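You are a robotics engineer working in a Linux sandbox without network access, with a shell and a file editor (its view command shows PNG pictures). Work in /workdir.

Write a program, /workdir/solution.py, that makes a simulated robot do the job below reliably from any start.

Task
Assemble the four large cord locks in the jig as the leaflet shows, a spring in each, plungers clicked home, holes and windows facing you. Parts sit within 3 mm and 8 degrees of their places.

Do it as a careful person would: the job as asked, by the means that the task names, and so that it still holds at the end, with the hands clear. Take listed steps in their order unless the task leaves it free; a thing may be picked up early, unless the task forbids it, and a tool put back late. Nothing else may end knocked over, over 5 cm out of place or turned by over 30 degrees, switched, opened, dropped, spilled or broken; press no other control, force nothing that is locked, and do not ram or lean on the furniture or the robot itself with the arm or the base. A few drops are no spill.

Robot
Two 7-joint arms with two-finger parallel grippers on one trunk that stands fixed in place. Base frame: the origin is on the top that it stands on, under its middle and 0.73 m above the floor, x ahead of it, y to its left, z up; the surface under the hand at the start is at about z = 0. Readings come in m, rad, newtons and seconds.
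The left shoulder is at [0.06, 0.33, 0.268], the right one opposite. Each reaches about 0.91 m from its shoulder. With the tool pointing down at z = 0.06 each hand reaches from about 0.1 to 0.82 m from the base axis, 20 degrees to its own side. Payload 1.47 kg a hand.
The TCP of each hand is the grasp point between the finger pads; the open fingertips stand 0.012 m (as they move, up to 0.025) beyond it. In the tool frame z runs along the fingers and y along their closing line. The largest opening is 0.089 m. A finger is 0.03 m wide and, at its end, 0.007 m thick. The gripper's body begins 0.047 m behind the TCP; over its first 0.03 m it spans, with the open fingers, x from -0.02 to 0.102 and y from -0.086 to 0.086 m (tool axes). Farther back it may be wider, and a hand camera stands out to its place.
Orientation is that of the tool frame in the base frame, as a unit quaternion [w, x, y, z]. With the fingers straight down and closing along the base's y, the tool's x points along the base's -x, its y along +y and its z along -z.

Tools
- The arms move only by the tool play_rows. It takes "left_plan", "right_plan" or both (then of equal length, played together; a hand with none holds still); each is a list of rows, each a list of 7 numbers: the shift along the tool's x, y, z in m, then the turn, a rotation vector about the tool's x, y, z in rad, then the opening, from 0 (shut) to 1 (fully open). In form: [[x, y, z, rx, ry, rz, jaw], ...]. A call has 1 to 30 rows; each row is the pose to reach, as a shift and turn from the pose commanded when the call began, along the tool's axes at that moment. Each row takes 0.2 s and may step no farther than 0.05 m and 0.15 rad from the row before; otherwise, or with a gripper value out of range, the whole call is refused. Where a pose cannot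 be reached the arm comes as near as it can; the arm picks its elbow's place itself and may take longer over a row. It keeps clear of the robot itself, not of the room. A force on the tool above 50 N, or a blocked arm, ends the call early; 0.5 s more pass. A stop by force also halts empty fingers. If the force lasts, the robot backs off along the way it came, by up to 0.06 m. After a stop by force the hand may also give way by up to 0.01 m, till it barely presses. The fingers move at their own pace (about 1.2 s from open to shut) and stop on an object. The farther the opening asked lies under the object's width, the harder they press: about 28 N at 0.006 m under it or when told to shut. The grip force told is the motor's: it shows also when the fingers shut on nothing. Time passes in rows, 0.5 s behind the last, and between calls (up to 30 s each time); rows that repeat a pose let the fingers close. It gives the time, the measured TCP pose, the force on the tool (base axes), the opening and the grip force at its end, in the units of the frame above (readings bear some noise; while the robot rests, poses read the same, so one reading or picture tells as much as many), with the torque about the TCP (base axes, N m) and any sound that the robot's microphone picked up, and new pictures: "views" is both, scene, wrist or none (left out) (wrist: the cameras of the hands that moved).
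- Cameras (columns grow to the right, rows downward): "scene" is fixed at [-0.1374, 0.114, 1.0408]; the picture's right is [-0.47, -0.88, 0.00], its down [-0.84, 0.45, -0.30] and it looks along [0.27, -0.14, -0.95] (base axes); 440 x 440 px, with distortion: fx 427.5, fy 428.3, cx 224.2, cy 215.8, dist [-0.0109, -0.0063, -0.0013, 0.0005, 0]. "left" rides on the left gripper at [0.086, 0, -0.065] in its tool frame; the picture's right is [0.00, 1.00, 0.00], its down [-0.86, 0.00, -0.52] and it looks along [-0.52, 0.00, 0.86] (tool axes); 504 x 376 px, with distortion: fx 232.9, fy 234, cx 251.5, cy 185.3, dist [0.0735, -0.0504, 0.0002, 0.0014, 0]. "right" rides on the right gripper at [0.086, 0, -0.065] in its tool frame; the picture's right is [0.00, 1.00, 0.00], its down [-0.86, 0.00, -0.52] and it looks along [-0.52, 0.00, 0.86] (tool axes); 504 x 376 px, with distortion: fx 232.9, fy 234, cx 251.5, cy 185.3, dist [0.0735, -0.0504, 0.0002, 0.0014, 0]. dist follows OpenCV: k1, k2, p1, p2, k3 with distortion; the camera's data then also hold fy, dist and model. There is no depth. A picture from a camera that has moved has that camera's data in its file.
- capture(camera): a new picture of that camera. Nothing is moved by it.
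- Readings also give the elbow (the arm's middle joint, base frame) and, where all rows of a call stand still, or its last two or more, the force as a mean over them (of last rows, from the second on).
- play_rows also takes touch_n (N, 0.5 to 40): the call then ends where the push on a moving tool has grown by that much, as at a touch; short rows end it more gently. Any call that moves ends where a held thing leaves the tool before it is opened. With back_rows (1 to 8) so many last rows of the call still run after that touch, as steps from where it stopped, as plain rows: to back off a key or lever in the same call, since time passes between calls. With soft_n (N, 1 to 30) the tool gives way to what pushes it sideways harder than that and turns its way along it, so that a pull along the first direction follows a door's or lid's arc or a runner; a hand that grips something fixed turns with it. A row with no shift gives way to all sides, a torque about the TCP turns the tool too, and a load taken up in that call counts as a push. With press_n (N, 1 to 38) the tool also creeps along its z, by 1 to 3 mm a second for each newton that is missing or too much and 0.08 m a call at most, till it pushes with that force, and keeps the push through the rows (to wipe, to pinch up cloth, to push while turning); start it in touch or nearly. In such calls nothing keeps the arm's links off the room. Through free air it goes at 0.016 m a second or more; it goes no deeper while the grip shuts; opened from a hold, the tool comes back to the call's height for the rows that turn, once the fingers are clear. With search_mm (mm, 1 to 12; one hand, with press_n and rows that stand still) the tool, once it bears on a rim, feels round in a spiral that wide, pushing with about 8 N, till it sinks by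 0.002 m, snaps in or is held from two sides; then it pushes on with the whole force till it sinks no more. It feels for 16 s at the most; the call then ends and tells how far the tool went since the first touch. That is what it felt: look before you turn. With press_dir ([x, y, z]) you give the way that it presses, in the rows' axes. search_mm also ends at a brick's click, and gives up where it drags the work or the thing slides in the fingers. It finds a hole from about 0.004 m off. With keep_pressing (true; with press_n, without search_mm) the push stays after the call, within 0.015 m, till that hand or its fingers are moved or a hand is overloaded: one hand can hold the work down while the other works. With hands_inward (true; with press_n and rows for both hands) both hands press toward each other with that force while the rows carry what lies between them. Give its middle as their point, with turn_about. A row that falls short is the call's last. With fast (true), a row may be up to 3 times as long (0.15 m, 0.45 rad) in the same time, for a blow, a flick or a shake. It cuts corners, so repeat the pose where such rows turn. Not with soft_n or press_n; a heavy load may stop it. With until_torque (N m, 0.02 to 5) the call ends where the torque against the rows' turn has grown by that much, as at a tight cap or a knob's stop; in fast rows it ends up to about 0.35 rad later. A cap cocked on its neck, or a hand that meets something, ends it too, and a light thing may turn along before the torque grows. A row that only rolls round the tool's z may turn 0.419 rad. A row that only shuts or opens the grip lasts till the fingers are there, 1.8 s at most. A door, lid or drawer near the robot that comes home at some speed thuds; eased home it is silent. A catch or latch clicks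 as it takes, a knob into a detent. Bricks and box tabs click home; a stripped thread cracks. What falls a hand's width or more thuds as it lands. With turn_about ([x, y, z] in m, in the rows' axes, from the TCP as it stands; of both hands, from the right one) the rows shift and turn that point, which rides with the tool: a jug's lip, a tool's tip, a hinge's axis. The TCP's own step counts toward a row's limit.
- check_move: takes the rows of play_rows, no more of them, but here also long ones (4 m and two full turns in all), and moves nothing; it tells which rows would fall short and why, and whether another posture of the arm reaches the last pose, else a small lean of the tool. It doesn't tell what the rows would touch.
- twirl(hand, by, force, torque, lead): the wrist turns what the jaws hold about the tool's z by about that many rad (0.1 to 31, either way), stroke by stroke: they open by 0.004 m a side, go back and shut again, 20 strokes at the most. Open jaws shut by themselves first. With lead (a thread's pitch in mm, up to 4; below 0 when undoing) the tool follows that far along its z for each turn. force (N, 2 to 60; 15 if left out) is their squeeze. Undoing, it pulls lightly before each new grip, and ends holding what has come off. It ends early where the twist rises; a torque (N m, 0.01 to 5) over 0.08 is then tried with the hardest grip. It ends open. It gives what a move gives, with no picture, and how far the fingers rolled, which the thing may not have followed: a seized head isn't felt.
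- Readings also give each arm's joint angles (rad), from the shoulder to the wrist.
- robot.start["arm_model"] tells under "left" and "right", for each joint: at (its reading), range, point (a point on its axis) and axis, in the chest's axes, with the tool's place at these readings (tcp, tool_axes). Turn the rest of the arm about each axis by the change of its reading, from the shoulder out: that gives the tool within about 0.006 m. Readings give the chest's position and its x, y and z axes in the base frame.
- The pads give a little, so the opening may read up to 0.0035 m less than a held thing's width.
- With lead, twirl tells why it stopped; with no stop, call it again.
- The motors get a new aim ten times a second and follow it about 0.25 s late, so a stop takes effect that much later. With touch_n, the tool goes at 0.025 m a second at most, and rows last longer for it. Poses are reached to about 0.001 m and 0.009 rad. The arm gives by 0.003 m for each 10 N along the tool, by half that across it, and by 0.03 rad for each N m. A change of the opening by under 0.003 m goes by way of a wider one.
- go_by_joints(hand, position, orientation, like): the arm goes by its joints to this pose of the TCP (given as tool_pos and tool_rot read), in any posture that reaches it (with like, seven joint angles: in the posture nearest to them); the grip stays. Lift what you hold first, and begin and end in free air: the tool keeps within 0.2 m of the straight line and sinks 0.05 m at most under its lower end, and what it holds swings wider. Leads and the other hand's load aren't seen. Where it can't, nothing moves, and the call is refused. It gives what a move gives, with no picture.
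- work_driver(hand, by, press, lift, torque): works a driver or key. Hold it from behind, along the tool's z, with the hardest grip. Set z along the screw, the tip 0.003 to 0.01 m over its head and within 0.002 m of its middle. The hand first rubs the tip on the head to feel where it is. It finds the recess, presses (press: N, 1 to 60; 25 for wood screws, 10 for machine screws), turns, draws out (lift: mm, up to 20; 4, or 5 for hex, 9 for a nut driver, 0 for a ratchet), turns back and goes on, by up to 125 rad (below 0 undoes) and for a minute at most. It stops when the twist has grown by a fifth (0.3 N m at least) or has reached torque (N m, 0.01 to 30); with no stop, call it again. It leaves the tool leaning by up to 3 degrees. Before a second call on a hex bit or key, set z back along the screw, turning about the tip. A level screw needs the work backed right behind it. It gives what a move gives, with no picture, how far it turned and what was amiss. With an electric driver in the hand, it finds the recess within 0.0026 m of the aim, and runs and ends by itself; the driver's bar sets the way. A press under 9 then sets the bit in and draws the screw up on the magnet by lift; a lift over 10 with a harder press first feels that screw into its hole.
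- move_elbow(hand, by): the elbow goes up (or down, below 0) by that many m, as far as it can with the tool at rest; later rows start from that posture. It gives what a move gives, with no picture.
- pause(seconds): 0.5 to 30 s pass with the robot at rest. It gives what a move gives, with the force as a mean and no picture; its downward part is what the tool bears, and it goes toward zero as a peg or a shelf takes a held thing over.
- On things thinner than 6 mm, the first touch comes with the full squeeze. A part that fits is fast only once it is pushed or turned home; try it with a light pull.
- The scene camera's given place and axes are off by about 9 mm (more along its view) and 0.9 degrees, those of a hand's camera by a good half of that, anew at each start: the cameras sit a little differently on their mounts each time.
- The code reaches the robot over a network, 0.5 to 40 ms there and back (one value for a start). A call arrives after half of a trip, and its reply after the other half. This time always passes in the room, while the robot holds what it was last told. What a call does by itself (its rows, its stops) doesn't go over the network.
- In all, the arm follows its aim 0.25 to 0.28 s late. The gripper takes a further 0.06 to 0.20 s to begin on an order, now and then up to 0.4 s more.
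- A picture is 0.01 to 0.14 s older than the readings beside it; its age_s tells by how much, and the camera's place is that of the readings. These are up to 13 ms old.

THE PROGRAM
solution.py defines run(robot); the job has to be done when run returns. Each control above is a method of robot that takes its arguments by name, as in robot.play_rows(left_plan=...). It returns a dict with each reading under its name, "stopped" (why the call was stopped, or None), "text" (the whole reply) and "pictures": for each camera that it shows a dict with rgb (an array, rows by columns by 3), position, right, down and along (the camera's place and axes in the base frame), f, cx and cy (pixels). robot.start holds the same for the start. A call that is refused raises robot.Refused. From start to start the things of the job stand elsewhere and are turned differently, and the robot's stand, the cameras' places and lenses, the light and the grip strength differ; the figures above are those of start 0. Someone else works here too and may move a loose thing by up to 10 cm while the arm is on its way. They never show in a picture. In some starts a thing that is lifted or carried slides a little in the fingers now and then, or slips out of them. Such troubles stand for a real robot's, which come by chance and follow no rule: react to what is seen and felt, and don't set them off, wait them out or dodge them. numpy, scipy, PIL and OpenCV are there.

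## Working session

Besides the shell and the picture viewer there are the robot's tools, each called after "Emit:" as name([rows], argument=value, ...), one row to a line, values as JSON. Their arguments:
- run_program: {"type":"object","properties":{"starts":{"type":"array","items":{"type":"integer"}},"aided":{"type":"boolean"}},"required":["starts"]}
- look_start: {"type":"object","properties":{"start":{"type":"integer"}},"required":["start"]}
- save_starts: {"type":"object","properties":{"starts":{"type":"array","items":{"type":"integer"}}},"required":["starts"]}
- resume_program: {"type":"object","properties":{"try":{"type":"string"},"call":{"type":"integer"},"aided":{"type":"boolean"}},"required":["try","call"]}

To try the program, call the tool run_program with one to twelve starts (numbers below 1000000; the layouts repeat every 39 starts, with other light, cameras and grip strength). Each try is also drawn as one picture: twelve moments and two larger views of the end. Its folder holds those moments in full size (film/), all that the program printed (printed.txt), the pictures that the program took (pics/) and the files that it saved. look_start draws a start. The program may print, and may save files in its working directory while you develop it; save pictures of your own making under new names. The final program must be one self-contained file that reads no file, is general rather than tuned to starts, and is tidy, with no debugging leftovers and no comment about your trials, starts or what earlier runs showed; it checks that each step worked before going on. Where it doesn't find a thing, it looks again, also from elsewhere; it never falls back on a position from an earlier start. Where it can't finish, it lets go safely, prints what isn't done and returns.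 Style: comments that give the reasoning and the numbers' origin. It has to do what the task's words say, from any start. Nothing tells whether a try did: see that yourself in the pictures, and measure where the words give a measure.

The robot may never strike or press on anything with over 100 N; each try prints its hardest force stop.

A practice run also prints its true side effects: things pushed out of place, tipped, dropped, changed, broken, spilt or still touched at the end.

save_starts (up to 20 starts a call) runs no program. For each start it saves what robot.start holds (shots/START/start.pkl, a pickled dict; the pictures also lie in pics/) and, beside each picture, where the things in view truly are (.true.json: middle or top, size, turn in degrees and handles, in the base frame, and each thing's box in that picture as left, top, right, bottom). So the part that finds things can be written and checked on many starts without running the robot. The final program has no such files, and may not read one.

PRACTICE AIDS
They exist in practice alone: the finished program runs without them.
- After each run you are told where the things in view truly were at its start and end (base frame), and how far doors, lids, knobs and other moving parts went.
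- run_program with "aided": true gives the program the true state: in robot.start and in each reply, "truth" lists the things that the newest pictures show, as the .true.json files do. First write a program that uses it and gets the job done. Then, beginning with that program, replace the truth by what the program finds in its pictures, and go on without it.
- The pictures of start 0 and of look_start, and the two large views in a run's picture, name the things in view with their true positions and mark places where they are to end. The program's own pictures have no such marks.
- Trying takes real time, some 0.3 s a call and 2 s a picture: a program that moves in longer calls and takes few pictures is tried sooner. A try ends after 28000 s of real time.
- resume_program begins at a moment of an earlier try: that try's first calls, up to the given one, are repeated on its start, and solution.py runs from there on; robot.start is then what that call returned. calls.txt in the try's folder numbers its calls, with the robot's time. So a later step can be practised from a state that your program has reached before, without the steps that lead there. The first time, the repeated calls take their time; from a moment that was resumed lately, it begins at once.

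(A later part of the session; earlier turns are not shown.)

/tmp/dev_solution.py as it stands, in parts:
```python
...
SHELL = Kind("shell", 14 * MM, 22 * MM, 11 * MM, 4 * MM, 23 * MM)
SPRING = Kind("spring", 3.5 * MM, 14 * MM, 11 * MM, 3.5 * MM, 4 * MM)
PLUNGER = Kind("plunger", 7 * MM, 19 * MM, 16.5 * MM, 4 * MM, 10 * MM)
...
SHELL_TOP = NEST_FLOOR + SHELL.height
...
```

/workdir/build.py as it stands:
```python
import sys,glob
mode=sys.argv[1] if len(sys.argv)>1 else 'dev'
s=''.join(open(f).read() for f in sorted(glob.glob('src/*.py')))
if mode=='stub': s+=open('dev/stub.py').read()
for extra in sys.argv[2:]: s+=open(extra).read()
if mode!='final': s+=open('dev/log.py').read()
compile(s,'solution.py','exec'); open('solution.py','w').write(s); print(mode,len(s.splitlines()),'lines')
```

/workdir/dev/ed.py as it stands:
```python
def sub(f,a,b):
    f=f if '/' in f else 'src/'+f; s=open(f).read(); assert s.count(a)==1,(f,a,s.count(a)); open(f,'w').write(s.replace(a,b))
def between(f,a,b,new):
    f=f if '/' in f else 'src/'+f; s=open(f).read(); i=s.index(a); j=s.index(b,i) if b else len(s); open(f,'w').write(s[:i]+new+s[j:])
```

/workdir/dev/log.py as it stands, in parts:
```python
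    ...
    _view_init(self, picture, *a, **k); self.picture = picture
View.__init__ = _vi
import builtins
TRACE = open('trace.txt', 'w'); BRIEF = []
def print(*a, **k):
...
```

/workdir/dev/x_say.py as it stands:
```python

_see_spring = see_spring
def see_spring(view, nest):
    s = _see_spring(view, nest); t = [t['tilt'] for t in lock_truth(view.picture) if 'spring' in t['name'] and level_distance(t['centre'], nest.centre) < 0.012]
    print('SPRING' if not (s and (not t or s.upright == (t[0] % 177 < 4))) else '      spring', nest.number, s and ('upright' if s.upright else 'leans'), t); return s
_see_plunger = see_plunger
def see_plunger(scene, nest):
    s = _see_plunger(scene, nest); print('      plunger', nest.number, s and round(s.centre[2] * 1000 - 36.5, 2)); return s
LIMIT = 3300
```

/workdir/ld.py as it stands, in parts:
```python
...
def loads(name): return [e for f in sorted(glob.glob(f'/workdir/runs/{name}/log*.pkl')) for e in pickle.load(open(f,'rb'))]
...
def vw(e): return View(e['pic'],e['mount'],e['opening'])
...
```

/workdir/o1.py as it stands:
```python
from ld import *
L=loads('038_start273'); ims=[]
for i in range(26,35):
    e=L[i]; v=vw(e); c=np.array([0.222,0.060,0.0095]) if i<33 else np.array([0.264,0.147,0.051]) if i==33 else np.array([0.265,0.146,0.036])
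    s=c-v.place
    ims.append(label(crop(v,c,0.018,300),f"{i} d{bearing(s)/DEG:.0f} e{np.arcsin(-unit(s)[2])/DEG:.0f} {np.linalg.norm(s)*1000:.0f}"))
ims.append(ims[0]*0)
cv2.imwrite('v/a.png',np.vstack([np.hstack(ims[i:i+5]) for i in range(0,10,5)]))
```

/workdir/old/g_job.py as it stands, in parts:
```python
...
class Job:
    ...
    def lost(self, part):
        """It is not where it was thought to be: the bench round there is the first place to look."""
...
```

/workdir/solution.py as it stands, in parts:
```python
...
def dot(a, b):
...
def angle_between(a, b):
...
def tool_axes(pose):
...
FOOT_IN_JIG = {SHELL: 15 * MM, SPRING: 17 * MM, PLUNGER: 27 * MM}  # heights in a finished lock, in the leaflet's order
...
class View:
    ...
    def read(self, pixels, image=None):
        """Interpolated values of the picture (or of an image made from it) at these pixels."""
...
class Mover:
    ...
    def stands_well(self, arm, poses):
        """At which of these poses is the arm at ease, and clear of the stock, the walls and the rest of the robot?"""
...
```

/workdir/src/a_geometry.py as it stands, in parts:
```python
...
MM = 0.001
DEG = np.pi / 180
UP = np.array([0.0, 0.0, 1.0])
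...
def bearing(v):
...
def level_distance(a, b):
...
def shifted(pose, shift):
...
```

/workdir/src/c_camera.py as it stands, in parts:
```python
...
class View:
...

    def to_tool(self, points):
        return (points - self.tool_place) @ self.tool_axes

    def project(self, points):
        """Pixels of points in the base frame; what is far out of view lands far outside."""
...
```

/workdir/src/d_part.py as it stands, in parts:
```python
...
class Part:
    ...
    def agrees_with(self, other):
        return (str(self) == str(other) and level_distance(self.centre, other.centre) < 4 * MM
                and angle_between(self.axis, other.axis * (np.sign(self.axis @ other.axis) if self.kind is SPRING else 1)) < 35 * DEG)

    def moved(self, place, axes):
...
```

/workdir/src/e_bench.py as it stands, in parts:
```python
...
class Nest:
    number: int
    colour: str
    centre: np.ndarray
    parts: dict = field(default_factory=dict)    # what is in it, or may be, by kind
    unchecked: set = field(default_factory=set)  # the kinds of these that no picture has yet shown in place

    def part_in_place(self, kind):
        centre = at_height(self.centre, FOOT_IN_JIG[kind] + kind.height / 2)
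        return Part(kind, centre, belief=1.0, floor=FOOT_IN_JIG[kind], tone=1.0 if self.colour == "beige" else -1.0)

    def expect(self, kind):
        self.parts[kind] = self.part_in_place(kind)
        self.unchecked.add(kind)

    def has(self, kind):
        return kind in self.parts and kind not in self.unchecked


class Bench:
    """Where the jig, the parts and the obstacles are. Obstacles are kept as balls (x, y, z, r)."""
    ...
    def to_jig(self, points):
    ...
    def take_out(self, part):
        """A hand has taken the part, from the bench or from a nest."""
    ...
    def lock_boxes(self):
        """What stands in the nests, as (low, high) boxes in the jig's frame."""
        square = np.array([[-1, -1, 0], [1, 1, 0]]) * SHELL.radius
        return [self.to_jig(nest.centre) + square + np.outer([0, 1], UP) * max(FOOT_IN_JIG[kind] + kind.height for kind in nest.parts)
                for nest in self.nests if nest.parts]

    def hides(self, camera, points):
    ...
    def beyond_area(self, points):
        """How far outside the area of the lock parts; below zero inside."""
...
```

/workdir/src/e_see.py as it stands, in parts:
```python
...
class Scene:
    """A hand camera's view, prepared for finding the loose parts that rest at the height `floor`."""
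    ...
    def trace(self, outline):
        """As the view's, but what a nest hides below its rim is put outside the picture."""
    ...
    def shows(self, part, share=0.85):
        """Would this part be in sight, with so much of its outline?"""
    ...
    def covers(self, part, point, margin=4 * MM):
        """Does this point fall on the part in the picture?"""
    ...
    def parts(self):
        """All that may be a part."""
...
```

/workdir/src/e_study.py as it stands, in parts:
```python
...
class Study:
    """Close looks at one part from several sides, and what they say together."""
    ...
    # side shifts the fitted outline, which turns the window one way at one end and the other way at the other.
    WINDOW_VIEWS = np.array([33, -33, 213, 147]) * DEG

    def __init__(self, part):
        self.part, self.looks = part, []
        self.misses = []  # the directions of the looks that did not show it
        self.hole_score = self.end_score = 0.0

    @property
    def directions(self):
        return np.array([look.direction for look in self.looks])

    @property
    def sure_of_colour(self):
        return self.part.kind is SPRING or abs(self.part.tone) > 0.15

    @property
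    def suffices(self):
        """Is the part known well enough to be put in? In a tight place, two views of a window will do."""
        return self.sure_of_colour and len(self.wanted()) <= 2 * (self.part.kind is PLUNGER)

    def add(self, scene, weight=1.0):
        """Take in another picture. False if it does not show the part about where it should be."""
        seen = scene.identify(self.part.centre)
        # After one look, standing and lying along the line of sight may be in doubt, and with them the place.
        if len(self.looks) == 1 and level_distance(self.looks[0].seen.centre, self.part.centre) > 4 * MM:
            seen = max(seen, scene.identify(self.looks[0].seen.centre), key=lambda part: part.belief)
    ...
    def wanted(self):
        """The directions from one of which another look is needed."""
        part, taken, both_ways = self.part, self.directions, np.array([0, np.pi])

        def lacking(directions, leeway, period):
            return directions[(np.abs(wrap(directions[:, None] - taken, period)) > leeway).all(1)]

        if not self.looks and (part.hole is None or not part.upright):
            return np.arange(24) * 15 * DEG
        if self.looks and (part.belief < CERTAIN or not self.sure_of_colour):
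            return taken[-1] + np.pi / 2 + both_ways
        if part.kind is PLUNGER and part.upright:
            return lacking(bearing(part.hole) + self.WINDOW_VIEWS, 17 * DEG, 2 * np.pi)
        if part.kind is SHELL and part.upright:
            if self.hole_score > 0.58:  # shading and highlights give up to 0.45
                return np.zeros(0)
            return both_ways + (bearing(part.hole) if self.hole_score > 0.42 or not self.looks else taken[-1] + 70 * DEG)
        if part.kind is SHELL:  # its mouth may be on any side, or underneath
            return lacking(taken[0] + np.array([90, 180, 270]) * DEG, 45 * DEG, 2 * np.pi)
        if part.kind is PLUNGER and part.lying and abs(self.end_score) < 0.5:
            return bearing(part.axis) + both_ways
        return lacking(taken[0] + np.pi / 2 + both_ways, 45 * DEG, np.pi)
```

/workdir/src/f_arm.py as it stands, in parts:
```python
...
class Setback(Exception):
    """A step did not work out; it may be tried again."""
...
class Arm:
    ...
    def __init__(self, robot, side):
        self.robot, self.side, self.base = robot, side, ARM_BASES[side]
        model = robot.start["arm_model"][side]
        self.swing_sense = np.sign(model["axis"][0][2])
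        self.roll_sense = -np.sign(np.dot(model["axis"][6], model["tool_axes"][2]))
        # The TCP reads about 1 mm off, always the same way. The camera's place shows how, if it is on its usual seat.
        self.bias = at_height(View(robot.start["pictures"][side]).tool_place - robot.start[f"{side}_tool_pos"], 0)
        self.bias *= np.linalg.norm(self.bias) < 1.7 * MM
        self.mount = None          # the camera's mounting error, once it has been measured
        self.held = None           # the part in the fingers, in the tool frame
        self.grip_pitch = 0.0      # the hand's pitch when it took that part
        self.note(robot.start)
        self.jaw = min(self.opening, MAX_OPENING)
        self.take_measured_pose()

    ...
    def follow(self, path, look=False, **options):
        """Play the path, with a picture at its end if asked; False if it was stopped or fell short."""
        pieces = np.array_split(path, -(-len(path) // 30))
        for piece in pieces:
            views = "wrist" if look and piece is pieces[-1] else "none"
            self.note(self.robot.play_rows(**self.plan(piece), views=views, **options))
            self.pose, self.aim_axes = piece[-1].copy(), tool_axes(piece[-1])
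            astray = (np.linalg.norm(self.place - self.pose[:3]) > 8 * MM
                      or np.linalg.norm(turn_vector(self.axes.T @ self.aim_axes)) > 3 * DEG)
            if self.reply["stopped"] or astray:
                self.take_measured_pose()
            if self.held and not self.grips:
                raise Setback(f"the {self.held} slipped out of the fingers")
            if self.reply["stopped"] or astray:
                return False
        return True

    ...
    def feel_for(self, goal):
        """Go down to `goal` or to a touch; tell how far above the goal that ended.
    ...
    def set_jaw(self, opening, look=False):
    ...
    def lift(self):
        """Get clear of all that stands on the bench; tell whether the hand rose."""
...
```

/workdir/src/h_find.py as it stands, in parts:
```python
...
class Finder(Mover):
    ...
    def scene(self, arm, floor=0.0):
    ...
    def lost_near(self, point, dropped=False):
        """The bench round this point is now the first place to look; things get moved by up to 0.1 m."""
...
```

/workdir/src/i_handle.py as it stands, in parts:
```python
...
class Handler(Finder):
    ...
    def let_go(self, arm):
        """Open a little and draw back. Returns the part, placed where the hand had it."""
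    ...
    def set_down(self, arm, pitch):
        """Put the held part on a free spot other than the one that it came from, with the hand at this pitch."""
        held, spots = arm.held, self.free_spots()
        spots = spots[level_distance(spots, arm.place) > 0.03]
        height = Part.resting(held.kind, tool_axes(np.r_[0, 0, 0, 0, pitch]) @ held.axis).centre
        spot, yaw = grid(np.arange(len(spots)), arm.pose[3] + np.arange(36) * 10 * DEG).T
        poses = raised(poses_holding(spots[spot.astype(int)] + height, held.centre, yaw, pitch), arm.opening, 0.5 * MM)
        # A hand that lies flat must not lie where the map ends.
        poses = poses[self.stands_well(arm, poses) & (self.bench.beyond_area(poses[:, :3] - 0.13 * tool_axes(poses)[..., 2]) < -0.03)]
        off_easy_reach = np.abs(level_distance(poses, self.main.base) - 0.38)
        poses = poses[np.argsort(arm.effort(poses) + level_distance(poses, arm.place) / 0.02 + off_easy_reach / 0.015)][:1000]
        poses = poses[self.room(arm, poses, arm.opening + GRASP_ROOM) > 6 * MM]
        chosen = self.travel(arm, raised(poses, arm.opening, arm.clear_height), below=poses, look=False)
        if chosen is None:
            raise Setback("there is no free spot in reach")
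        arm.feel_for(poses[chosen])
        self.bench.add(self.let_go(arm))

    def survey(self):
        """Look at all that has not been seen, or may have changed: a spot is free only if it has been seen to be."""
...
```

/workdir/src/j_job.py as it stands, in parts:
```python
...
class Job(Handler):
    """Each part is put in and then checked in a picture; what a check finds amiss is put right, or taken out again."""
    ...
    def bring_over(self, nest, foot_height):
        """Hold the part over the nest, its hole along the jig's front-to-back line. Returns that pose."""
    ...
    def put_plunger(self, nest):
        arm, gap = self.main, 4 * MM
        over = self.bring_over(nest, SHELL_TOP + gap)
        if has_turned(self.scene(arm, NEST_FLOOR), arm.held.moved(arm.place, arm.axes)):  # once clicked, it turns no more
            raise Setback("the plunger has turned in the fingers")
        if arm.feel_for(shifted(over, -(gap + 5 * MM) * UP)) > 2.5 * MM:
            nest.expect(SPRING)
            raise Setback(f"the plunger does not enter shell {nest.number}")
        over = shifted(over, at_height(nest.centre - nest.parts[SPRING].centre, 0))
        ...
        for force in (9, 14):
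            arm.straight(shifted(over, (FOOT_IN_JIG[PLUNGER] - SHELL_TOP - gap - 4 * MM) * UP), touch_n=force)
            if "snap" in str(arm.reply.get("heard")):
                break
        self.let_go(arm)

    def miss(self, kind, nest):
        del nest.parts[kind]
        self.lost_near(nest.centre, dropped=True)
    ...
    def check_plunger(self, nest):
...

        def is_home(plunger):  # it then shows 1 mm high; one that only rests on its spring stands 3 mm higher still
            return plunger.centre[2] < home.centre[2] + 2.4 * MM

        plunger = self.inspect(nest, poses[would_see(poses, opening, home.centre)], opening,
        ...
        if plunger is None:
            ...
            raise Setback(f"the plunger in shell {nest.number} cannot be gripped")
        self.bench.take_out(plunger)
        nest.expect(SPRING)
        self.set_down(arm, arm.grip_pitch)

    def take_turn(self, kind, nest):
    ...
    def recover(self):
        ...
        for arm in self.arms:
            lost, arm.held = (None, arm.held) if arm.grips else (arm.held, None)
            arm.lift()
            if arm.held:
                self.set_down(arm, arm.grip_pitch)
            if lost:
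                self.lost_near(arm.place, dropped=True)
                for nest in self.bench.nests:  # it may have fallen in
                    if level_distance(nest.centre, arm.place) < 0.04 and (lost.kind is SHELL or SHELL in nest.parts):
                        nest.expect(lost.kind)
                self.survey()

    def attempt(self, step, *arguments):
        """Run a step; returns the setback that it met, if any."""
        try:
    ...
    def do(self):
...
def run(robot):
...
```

```bash
cd /workdir && python - <<'E'
import sys; sys.path.insert(0,'dev')
from ed import *
# the click
sub('e_bench.py','''    unchecked: set = field(default_factory=set)  # the kinds of these that no picture has yet shown in place
''','''    unchecked: set = field(default_factory=set)  # the kinds of these that no picture has yet shown in place
    clicked: bool = False                        # whether its plunger has been heard to click home
''')
sub('j_job.py','''            if "snap" in str(arm.reply.get("heard")):
                break
        self.let_go(arm)
''','''            if "snap" in str(arm.reply.get("heard")):
                nest.clicked = True
                return self.let_go(arm)
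        nest.expect(SPRING)
        raise Setback(f"the plunger does not click in shell {nest.number}")
''')
sub('j_job.py','''        def is_home(plunger):  # it then shows 1 mm high; one that only rests on its spring stands 3 mm higher still
            return plunger.centre[2] < home.centre[2] + 2.4 * MM
''','''        # One that only rests on its spring stands a mere 1 mm higher, which is a picture's error: the click must tell.
        def is_home(plunger):
            return nest.clicked and plunger.centre[2] < home.centre[2] + 2.4 * MM
''')
sub('j_job.py','''        self.bench.take_out(plunger)
        nest.expect(SPRING)
''','''        self.bench.take_out(plunger)
        nest.clicked = False
        nest.expect(SPRING)
''')
# a part that slips out
sub('f_arm.py','''        self.grip_pitch = 0.0      # the hand's pitch when it took that part
''','''        self.grip_pitch = 0.0      # the hand's pitch when it took that part
        self.lost = None           # a part that has slipped out and has not been looked for yet
''')
sub('f_arm.py','''                raise Setback(f"the {self.held} slipped out of the fingers")
''','''                self.lost, self.held = self.held, None
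                raise Setback(f"the {self.lost} slipped out of the fingers")
''')
between('j_job.py','            lost, arm.held = (None, arm.held)','    def attempt(self','''            arm.lift()
            if arm.held:
                self.set_down(arm, arm.grip_pitch)
            if arm.lost:
                kind, arm.lost = arm.lost.kind, None
                self.lost_near(arm.place, dropped=True)
                for nest in self.bench.nests:  # it may have fallen in
                    if level_distance(nest.centre, arm.place) < 0.04 and (kind is SHELL or SHELL in nest.parts):
                        nest.expect(kind)
                self.survey()

''')
# a faint window
sub('e_study.py','''    @property
    def suffices(self):
        """Is the part known well enough to be put in? In a tight place, two views of a window will do."""
        return self.sure_of_colour and len(self.wanted()) <= 2 * (self.part.kind is PLUNGER)
''','''    @property
    def sure_of_window(self):
        return self.hole_score > 0.45  # the edges of a plunger's flats, seen from the side, give up to 0.41

    @property
    def suffices(self):
        """Is the part known well enough to be put in? In a tight place, two views of a window will do."""
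        if self.part.kind is PLUNGER:
            return self.sure_of_colour and self.sure_of_window and len(self.wanted()) <= 2
        return self.sure_of_colour and not len(self.wanted())
''')
sub('e_study.py','''        if part.kind is PLUNGER and part.upright:
            return lacking(''','''        if part.kind is PLUNGER and part.upright:
            across = lacking(bearing(part.hole) + np.pi / 2 + both_ways, 35 * DEG, np.pi)
            if len(taken) >= 3 and len(across) and not self.sure_of_window:
                return across
            return lacking(''')
E
cat > dev/x_branch.py <<'E'

LIMIT = 1500
_put_plunger = Job.put_plunger; PROUD = set()
def put_plunger(self, nest):
    if nest.number in PROUD: return _put_plunger(self, nest)
    PROUD.add(nest.number); arm = self.main
    if nest.number == 1:
        over = self.bring_over(nest, SHELL_TOP + 4 * MM)
        arm.feel_for(shifted(over, -3 * MM * UP)); arm.set_jaw(0.024)
    else:
        plain = arm.straight
        arm.straight = lambda goal, **o: plain(goal, **o) if o.get('touch_n', 0) < 9 else plain(arm.pose)
        try: _put_plunger(self, nest)
        finally: del arm.straight
Job.put_plunger = put_plunger
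_assemble = Job.assemble
def assemble(self):
    for n in self.bench.nests[2:]: n.has = lambda kind: True
    r = _assemble(self)
    self.attempt(self.fetch, SHELL, self.bench.nests[2])
    return r
Job.assemble = assemble
E
python build.py dev dev/x_say.py dev/x_branch.py; grep -n "def let_go" -A7 src/i_handle.py
```

```text
dev 2310 lines
146:    def let_go(self, arm):
147-        """Open a little and draw back. Returns the part, placed where the hand had it."""
148-        part, arm.held = arm.held.moved(arm.place, arm.axes), None
149-        arm.set_jaw(arm.opening + GRASP_ROOM)
150-        arm.lift()
151-        return part
152-
153-    def free_spots(self):
```

```bash
cd /workdir && python - <<'E'
import sys; sys.path.insert(0,'dev')
from ed import *
between('j_job.py','    def do(self):','def run(robot)','''    def persist(self, step, *arguments):
        """Try a step up to three times; tell whether it worked."""
        return any(self.attempt(step, *arguments) is None for _ in range(3))

    def do(self):
        if not self.persist(self.locate_jig):
            print("Not done: any of the locks, as the jig was not found.")
            return
        undone = self.assemble()
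        for arm in self.arms:
            self.persist(self.withdraw, arm)
        print(f"Not done: {', '.join(undone)}." if undone else "All four locks are assembled.")


''')
E
python build.py dev dev/x_say.py dev/x_branch.py; tail -32 src/j_job.py
```

```text
dev 2311 lines
            undone = [(kind, nest) for kind, nest in tasks if not nest.has(kind)]
            stuck = {nest for kind, nest in undone if turns[kind, nest] >= self.MOST_TURNS}
            task = next(((kind, nest) for kind, nest in undone if nest not in stuck), None)
            if task is None:
                return [f"the {kind.name} of lock {nest.number}" for kind, nest in undone]
            setback = self.attempt(self.recover) if setback else self.attempt(self.take_turn, *task)
            turns[task] += self.MOST_TURNS if isinstance(setback, DeadEnd) else 1

    def withdraw(self, arm):
        """End with the hand empty and well clear of the work."""
        arm.lift()
        if arm.held and self.attempt(self.set_down, arm, arm.grip_pitch) and arm.held:
            arm.feel_for(arm.pose * [1, 1, 0, 1, 1])  # there is no better place than right here
            self.let_go(arm)
        self.park(arm)

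    def persist(self, step, *arguments):
        """Try a step up to three times; tell whether it worked."""
        return any(self.attempt(step, *arguments) is None for _ in range(3))

    def do(self):
        if not self.persist(self.locate_jig):
            print("Not done: any of the locks, as the jig was not found.")
            return
        undone = self.assemble()
        for arm in self.arms:
            self.persist(self.withdraw, arm)
        print(f"Not done: {', '.join(undone)}." if undone else "All four locks are assembled.")


def run(robot):
    Job(robot).do()
```

Emit:
run_program(starts=[273,256,263,277], aided=true)

```text
start 273: the program ran to its end; ended at 796 s after 332 calls; force stops 0; side effects: none; picture: runs/039_start273/film.png
truly, at the start (base frame, m): large lock shell middle [0.104, 0.074, 0.011], turned 163.0 degrees; large lock shell middle [0.387, 0.218, 0.011], turned 64.0 degrees; large lock shell middle [0.123, 0.195, 0.011], turned 102.0 degrees; large lock shell middle [0.215, 0.179, 0.011], turned -106.0 degrees; lock spring middle [0.212, -0.13, 0.007], turned 121.0 degrees; large lock plunger middle [0.351, -0.046, 0.01], turned 6.0 degrees; large lock plunger middle [0.128, -0.235, 0.01], turned -15.0 degrees; large lock plunger middle [0.222, 0.06, 0.01], turned -4.0 degrees; large lock plunger middle [0.467, -0.182, 0.01], turned 71.0 degrees; stock carton middle [0.585, 0.353, 0.147], turned -85.0 degrees; stock carton middle [0.585, 0.347, 0.105], turned -89.0 degrees; stock carton middle [0.585, 0.353, 0.063], turned -93.0 degrees; cord lock leaflet middle [0.55, 0.067, 0.133], turned -88.0 degrees; stock carton middle [0.585, 0.347, 0.021], turned -88.0 degrees; spring block middle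 [0.36, 0.07, 0.006], turned -90.0 degrees; cord spool middle [0.575, -0.2, 0.038], turned -160.0 degrees
truly, at the end (base frame, m): large lock shell middle [0.265, 0.145, 0.026], turned -91.0 degrees; large lock shell middle [0.387, 0.218, 0.011], turned 64.0 degrees; lock spring middle [0.087, 0.212, 0.007], turned -153.0 degrees; large lock shell middle [0.184, 0.07, 0.011], turned 92.0 degrees; large lock shell middle [0.266, 0.094, 0.026], turned -90.0 degrees; large lock plunger middle [0.265, 0.145, 0.037], turned -90.0 degrees; large lock plunger middle [0.128, -0.235, 0.01], turned -15.0 degrees; large lock plunger middle [0.346, 0.19, 0.01], turned -99.0 degrees; large lock plunger middle [0.266, 0.094, 0.037], turned -90.0 degrees; buckle leaflet middle [0.554, -0.63, 0.133], turned -90.0 degrees; stock carton middle [0.585, 0.353, 0.147], turned -85.0 degrees; blue buckle body middle [0.376, -0.393, 0.006], turned -84.0 degrees; black buckle body middle [0.294, -0.392, 0.007], turned -82.0 degrees; stock carton middle [0.585, 0.347, 0.105], turned -89.0 degrees; red buckle body middle [0.203, -0.392, 0.006], turned -80.0 degrees; cord spool middle [0.555, -0.355, 0.038], turned -52.0 degrees
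Setback: the black plunger slipped out of the fingers.
The plunger in shell 1 is not home; taking it out again.
Setback: the plunger does not click in shell 2.
All four locks are assembled.

start 256: the program ran to its end; ended at 842 s after 685 calls; force stops 0; side effects: none; picture: runs/039_start256/film.png
truly, at the start (base frame, m): large lock shell middle [0.677, -0.388, 0.011], turned -119.0 degrees; lock spring middle [0.266, -0.394, 0.007], turned 110.0 degrees; large lock shell middle [0.542, -0.459, 0.011], turned 84.0 degrees; lock spring middle [0.431, -0.372, 0.007], turned -105.0 degrees; large lock shell middle [0.419, -0.507, 0.011], turned -115.0 degrees; large lock shell middle [0.456, -0.323, 0.011], turned 128.0 degrees; large lock plunger middle [0.346, -0.262, 0.01], turned -160.0 degrees; large lock plunger middle [0.573, -0.271, 0.01], turned -13.0 degrees; large lock plunger middle [0.456, -0.396, 0.01], turned 131.0 degrees; large lock plunger middle [0.313, -0.295, 0.01], turned -9.0 degrees; spring block middle [0.361, -0.516, 0.006], turned 135.0 degrees; cord lock leaflet middle [0.224, -0.653, 0.133], turned 134.0 degrees; green buckle body middle [0.191, -0.138, 0.006], turned 130.0 degrees; stock carton middle [0.402, -0.875, 0.147], turned 140.0 degrees; stock carton middle [0.397, -0.871, 0.105], turned 136.0 degrees; yellow buckle body middle [0.132, -0.194, 0.006], turned 121.0 degrees
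truly, at the end (base frame, m): large lock shell middle [0.569, -0.562, 0.011], turned -138.0 degrees; lock spring middle [0.266, -0.394, 0.007], turned 110.0 degrees; large lock shell middle [0.446, -0.467, 0.026], turned -46.0 degrees; lock spring middle [0.481, -0.502, 0.024], turned -163.0 degrees; large lock shell middle [0.481, -0.502, 0.026], turned 136.0 degrees; large lock shell middle [0.456, -0.323, 0.011], turned 128.0 degrees; large lock plunger middle [0.481, -0.502, 0.037], turned 136.0 degrees; large lock plunger middle [0.446, -0.467, 0.037], turned 135.0 degrees; large lock plunger middle [0.471, -0.379, 0.01], turned 154.0 degrees; large lock plunger middle [0.399, -0.282, 0.01], turned -10.0 degrees; cord lock leaflet middle [0.224, -0.653, 0.133], turned 134.0 degrees; stock carton middle [0.402, -0.875, 0.147], turned 140.0 degrees; stock carton middle [0.397, -0.871, 0.105], turned 136.0 degrees; spring block middle [0.361, -0.516, 0.006], turned 135.0 degrees; stock carton middle [0.402, -0.875, 0.063], turned 132.0 degrees; stock carton middle [0.397, -0.871, 0.021], turned 137.0 degrees
Setback: the black plunger slipped out of the fingers.
The plunger in shell 1 is not home; taking it out again.
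Setback: the plunger does not click in shell 2.
All four locks are assembled.

start 263: the program ran to its end; ended at 654 s after 279 calls; force stops 0; side effects: none; picture: runs/039_start263/film.png
truly, at the start (base frame, m): large lock shell middle [0.168, 0.171, 0.011], turned -162.0 degrees; lock spring middle [0.236, 0.161, 0.007], turned 42.0 degrees; large lock shell middle [0.358, -0.045, 0.011], turned -73.0 degrees; lock spring middle [0.184, 0.112, 0.007], turned -73.0 degrees; large lock shell middle [0.381, 0.401, 0.011], turned 45.0 degrees; lock spring middle [0.261, 0.228, 0.007], turned 3.0 degrees; large lock shell middle [0.312, 0.303, 0.011], turned 37.0 degrees; lock spring middle [0.398, -0.162, 0.007], turned 93.0 degrees; large lock plunger middle [0.323, -0.171, 0.01], turned 82.0 degrees; large lock plunger middle [0.155, 0.015, 0.01], turned -166.0 degrees; large lock plunger middle [0.225, 0.044, 0.01], turned -171.0 degrees; large lock plunger middle [0.124, -0.122, 0.01], turned -15.0 degrees; cord lock leaflet middle [0.604, 0.12, 0.133], turned -90.0 degrees; spring block middle [0.41, 0.12, 0.006], turned -90.0 degrees; cord spool middle [0.625, -0.15, 0.038], turned -160.0 degrees; stock carton middle [0.635, 0.403, 0.147], turned -85.0 degrees
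truly, at the end (base frame, m): large lock shell middle [0.315, 0.194, 0.026], turned -92.0 degrees; large lock shell middle [0.314, 0.145, 0.026], turned -87.0 degrees; large lock shell middle [0.414, 0.42, 0.011], turned 56.0 degrees; large lock shell middle [0.312, 0.303, 0.011], turned 37.0 degrees; large lock plunger middle [0.315, 0.194, 0.037], turned -92.0 degrees; large lock plunger middle [0.314, 0.145, 0.037], turned 89.0 degrees; large lock plunger middle [0.415, 0.24, 0.01], turned 64.0 degrees; large lock plunger middle [0.124, -0.122, 0.01], turned -15.0 degrees; buckle leaflet middle [0.604, -0.58, 0.133], turned -90.0 degrees; stock carton middle [0.635, 0.403, 0.147], turned -85.0 degrees; stock carton middle [0.635, 0.397, 0.105], turned -89.0 degrees; stock carton middle [0.635, 0.403, 0.063], turned -93.0 degrees
Setback: the black shell slipped out of the fingers.
Setback: the black plunger slipped out of the fingers.
The plunger in shell 1 is not home; taking it out again.
Setback: the plunger does not click in shell 2.
All four locks are assembled.

start 277: the program ran to its end; ended at 707 s after 301 calls; force stops 0; side effects: none; picture: runs/039_start277/film.png
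truly, at the start (base frame, m): large lock shell middle [0.243, 0.474, 0.011], turned -110.0 degrees; lock spring middle [0.394, 0.324, 0.007], turned 102.0 degrees; large lock shell middle [0.171, 0.541, 0.011], turned -162.0 degrees; lock spring middle [0.294, 0.235, 0.007], turned 14.0 degrees; large lock shell middle [0.324, 0.73, 0.011], turned 45.0 degrees; large lock shell middle [0.408, 0.6, 0.011], turned -129.0 degrees; large lock plunger middle [0.444, 0.291, 0.01], turned -61.0 degrees; large lock plunger middle [0.455, 0.478, 0.01], turned 69.0 degrees; large lock plunger middle [0.352, 0.116, 0.01], turned -160.0 degrees; large lock plunger middle [0.162, 0.314, 0.01], turned 120.0 degrees; cord spool middle [0.605, -0.005, 0.038], turned -52.0 degrees; blue buckle body middle [0.426, -0.043, 0.006], turned -84.0 degrees; yellow buckle body middle [0.344, 0.03, 0.006], turned -104.0 degrees; black buckle body middle [0.344, -0.042, 0.007], turned -82.0 degrees; cord spool middle [0.625, 0.15, 0.038], turned -160.0 degrees; cord spool middle [0.665, 0.07, 0.038], turned -104.0 degrees
truly, at the end (base frame, m): large lock shell middle [0.315, 0.495, 0.026], turned -90.0 degrees; large lock shell middle [0.314, 0.445, 0.026], turned 90.0 degrees; large lock shell middle [0.276, 0.659, 0.011], turned 55.0 degrees; large lock shell middle [0.408, 0.6, 0.011], turned -129.0 degrees; large lock plunger middle [0.394, 0.54, 0.01], turned -78.0 degrees; large lock plunger middle [0.314, 0.445, 0.037], turned 91.0 degrees; large lock plunger middle [0.315, 0.495, 0.037], turned 89.0 degrees; buckle leaflet middle [0.604, -0.28, 0.133], turned -90.0 degrees; stock carton middle [0.635, 0.703, 0.147], turned -85.0 degrees; stock carton middle [0.635, 0.697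, 0.105], turned -89.0 degrees; spring block middle [0.41, 0.42, 0.006], turned -90.0 degrees; stock carton middle [0.635, 0.703, 0.063], turned -93.0 degrees
Setback: the beige shell slipped out of the fingers.
Setback: the black plunger slipped out of the fingers.
The plunger in shell 1 is not home; taking it out again.
Setback: the plunger does not click in shell 2.
All four locks are assembled.
```

```bash
cd /workdir && python ev.py 039_start256 | cut -c1-420 | head -24; grep -c REFUSED runs/039_start256/trace.txt; grep REFUSED runs/039_start256/trace.txt | sed 's/.*REFUSED//; s/row [0-9]*//; s/[0-9.]\+//g' | cut -c1-90 | sort | uniq -c | sort -rn | head -5
```

```text
P P P P P P P c c c c blsh(415.3,-506.6)b11.1 61:GRIP(r412,-509,31,-145,0 o 0.0269 g 15.9) 72:DO(r480,-497,49,105,0)
 c c c c c blsh(480.9,-503.6)b21.1 c c c c c c c c c blsh(479.2,-504.6)b12.6 c c c c c besh(539.5,-460.6)b6.3 besh(540.4,-460.4)b12.3 111:GRIP(r541,-460,32,174,0 o 0.0266 g 15.3) 122:DO(r446,-467,50,45,0)
 c c besh(445.,-467.5)b20.0 c c c c c besh(445.,-468.8)b22.9 c c c c c stsp(430.1,-372.8)b9.8 c c c c c c c stsp(430.5,-373.)b9.2 stsp(430.4,-372.8)b6.3 151:GRIP(r432,-372,32,130,0 o 0.0071 g 25.2) 161:DO(r481,-502,75,45,0)
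 c c c c c c stsp(536.,-391.2)b4.2 c c c c c c c stsp(536.4,-391.9)b7.9 stsp(536.5,-391.9)b2.2 191:GRIP(r537,-391,32,180,0 o 0.0071 g 24.5) 203:DO(r446,-467,75,45,0)
 c c c c c c blpl(455.,-395.7)b11.3 c c c c c c c blpl(453.7,-396.7)b11.1 c c c c c c c blpl(455.4,-398.)b10.9 c c c c c c c c c c blpl(455.4,-395.6)b12.3 c c c c c c blpl(455.2,-396.)b10.6 blpl(455.1,-396.3)b8.4 258:GRIP(r456,-395,37,29,0 o 0.014 g 16.2) 268:DO(r483,-503,75,33,0)
 268:Setback: the black plunger slipped out of the fingers.
 sr*69 378:The plunger in shell 1 is not home; taking it out again.
 384:GRIP(r481,-502,66,70,0 o 0.0144 g 15.8) 391:DOWN(r471,-379,37,90,0)
 c c c c c c blpl(343.9,-262.1)b11.8 c c c c c blpl(343.6,-262.9)b10.6 c c c c c c c c blpl(344.8,-264.)b11.6 c c c c c c blpl(345.9,-264.)b16.6 c c c c c c c c c c c c blpl(344.5,-263.2)b7.6 blpl(344.1,-263.1)b6.5 447:GRIP(r345,-263,37,97,0 o 0.014 g 16.5) 'snap' 461:DO(r481,-502,64,33,-0)
 c c c c c NO c c c c c c bepl(573.3,-270.4)b6.3 c c c c c c bepl(573.2,-272.7)b8.0 c c c c c c bepl(572.3,-272.3)b7.2 c c c c c c c c bepl(572.,-270.2)b6.5 c c c c c c c bepl(572.7,-271.5)b3.2 bepl(572.2,-270.7)b3.8 538:GRIP(r573,-270,38,65,0 o 0.0139 g 16.6) 551:Setback: the plunger does not click in shell 2.
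 560:DOWN(r456,-590,36,52,0)
 c c c c c c bepl(454.8,-590.9)b6.2 c c c c c c c bepl(455.1,-591.1)b4.6 c c c c c c c c bepl(453.9,-591.9)b10.5 c c c c c c c bepl(455.5,-591.9)b8.0 bepl(454.7,-591.2)b6.1 617:GRIP(r456,-590,36,-102,-0 o 0.0141 g 15.8) 'snap' 634:DO(r446,-467,64,58,0)
 c c c c c blsh(676.1,-390.6)b10.4 c c c c c c blsh(677.7,-390.7)b13.6 blsh(676.9,-389.1)b11.3 671:GRIP(r678,-388,32,-28,0 o 0.0268 g 15.7) 679:DOWN(r570,-562,32,-48,-0)
 P P P P
0
```

```bash
cd /workdir && cp -r src old/c11 && python build.py final && (python -m pyflakes solution.py 2>/dev/null || echo "no pyflakes") && python - <<'E'
import ast,re,collections
s=open('solution.py').read(); t=ast.parse(s)
names=collections.Counter(re.findall(r'[A-Za-z_]\w*',re.sub(r'#.*','',s)))
defs=[n.name for n in ast.walk(t) if isinstance(n,(ast.FunctionDef,ast.ClassDef))]
defs+=[x.id for n in ast.walk(t) if isinstance(n,ast.Assign) for tt in n.targets for x in ast.walk(tt) if isinstance(x,ast.Name)]
print('used once:',sorted({d for d in defs if names[d]==1}))
print('longest line',max(map(len,s.splitlines())), sum(len(l)>130 for l in s.splitlines()))
for i,l in enumerate(s.splitlines(),1):
    if re.search(r'\b(trial|tries|runs?|practice|truth|debug|layout|open\(|pickle|earlier)\b',l): print(i,l.strip()[:150])
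E
```

```text
final 2195 lines
no pyflakes
used once: ['__str__', 'run', 'to_tool']
longest line 138 8
465 """The image as it would look from straight above if all were at height z; x runs down the rows."""
939 # A window's far edge counts little, as it runs together with the plunger's outline.
2021 """Turn a part where it sits, till its hole runs from front to back."""
2194 def run(robot):
```

```bash
cd /workdir && python - <<'E'
import sys; sys.path.insert(0,'dev')
from ed import *
sub('c_camera.py','''    def to_tool(self, points):
        return (points - self.tool_place) @ self.tool_axes

''','')
sub('dev/log.py','View.__init__ = _vi\n','View.__init__ = _vi\nView.to_tool = lambda self, points: (points - self.tool_place) @ self.tool_axes\n')
E
python build.py final && awk 'length>130{print FILENAME":"FNR": "$0}' src/*.py
```

```text
final 2192 lines
src/d_outline.py:41:         slopes = np.column_stack([((np.concatenate([one[1] for one in trace(x + 0.01 * change)]) - pixels) * normals).sum(1) / 0.01
src/d_part.py:56:                 and angle_between(self.axis, other.axis * (np.sign(self.axis @ other.axis) if self.kind is SPRING else 1)) < 35 * DEG)
src/e_bench.py:123:         return [self.to_jig(nest.centre) + square + np.outer([0, 1], UP) * max(FOOT_IN_JIG[kind] + kind.height for kind in nest.parts)
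src/e_see.py:259:         return [part if self.shows(part) else replace(part, belief=min(part.belief, 0)) for part in kept if self.shows(part, 0.55)]
src/e_study.py:77:         weights = [look.weight * (np.eye(3) - 0.9 * np.outer(sight, sight)) for look, sight in zip(self.looks, heading(self.directions))]
src/h_find.py:115:             if known.floor == scene.floor and scene.shows(known) and not any(scene.covers(known, part.centre) for part in sighted):
src/i_handle.py:160:         for place in [part.centre for part in bench.parts if part.belief > 0] + list(self.cells[(self.unseen >= 1) & (self.floors == 0)]):
src/i_handle.py:172:         poses = poses[self.stands_well(arm, poses) & (self.bench.beyond_area(poses[:, :3] - 0.13 * tool_axes(poses)[..., 2]) < -0.03)]
```

```bash
cd /workdir && python - <<'E'
import sys; sys.path.insert(0,'dev')
from ed import *
sub('d_outline.py','''        slopes = np.column_stack([((np.concatenate([one[1] for one in trace(x + 0.01 * change)]) - pixels) * normals).sum(1) / 0.01
                                  for change in np.diag(spread)])
''','''        nudged = (np.concatenate([one[1] for one in trace(x + 0.01 * change)]) for change in np.diag(spread))
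        slopes = np.column_stack([dot(moved - pixels, normals) / 0.01 for moved in nudged])
''')
sub('d_part.py','''        return (str(self) == str(other) and level_distance(self.centre, other.centre) < 4 * MM
                and angle_between(self.axis, other.axis * (np.sign(self.axis @ other.axis) if self.kind is SPRING else 1)) < 35 * DEG)
''','''        sense = np.sign(self.axis @ other.axis) if self.kind is SPRING else 1  # a spring's ends are alike
        return (str(self) == str(other) and level_distance(self.centre, other.centre) < 4 * MM
                and angle_between(self.axis, sense * other.axis) < 35 * DEG)
''')
sub('e_bench.py','''        square = np.array([[-1, -1, 0], [1, 1, 0]]) * SHELL.radius
        return [self.to_jig(nest.centre) + square + np.outer([0, 1], UP) * max(FOOT_IN_JIG[kind] + kind.height for kind in nest.parts)
                for nest in self.nests if nest.parts]
''','''        square, rise = np.array([[-1, -1, 0], [1, 1, 0]]) * SHELL.radius, np.outer([0, 1], UP)
        return [self.to_jig(nest.centre) + square + rise * max(FOOT_IN_JIG[kind] + kind.height for kind in nest.parts)
                for nest in self.nests if nest.parts]
''')
sub('e_see.py','''min(part.belief, 0)) for part in kept if''','''min(part.belief, 0))
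                for part in kept if''')
sub('e_study.py','''np.outer(sight, sight)) for look, sight in''','''np.outer(sight, sight))
                   for look, sight in''')
sub('h_find.py','''            if known.floor == scene.floor and scene.shows(known) and not any(scene.covers(known, part.centre) for part in sighted):
''','''            expected = known.floor == scene.floor and scene.shows(known)
            if expected and not any(scene.covers(known, part.centre) for part in sighted):
''')
sub('i_handle.py','''        for place in [part.centre for part in bench.parts if part.belief > 0] + list(self.cells[(self.unseen >= 1) & (self.floors == 0)]):
''','''        unseen = self.cells[(self.unseen >= 1) & (self.floors == 0)]
        for place in [*unseen, *(part.centre for part in bench.parts if part.belief > 0)]:
''')
sub('i_handle.py','''        # A hand that lies flat must not lie where the map ends.
        poses = poses[self.stands_well(arm, poses) & (self.bench.beyond_area(poses[:, :3] - 0.13 * tool_axes(poses)[..., 2]) < -0.03)]
''','''        bodies = poses[:, :3] - 0.13 * tool_axes(poses)[..., 2]  # a hand that lies flat must not lie where the map ends
        poses = poses[self.stands_well(arm, poses) & (self.bench.beyond_area(bodies) < -0.03)]
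''')
E
python build.py final && python o1.py && timeout 100 python - <<'E'
from ld import *
L=loads('037_start245'); e=L[30]; b=Bench(*e['jig']); b.nests[0].expect(SHELL)
P=Scene(vw(e),b).parts(); print([(str(p),round(p.belief,1)) for p in P][:4]); s=Study(P[0]); print(s.add(Scene(vw(e),b)), s.part.agrees_with(P[0]), s.suffices, len(b.lock_boxes()))
E
md5sum solution.py
```

```text
final 2197 lines
[('black plunger', np.float64(7.1)), ('beige plunger', np.float64(6.0)), ('black plunger', np.float64(-2.2))]
True True False 1
062f02a4ae6fb5a3b9f1189be96ba1dd  solution.py
```

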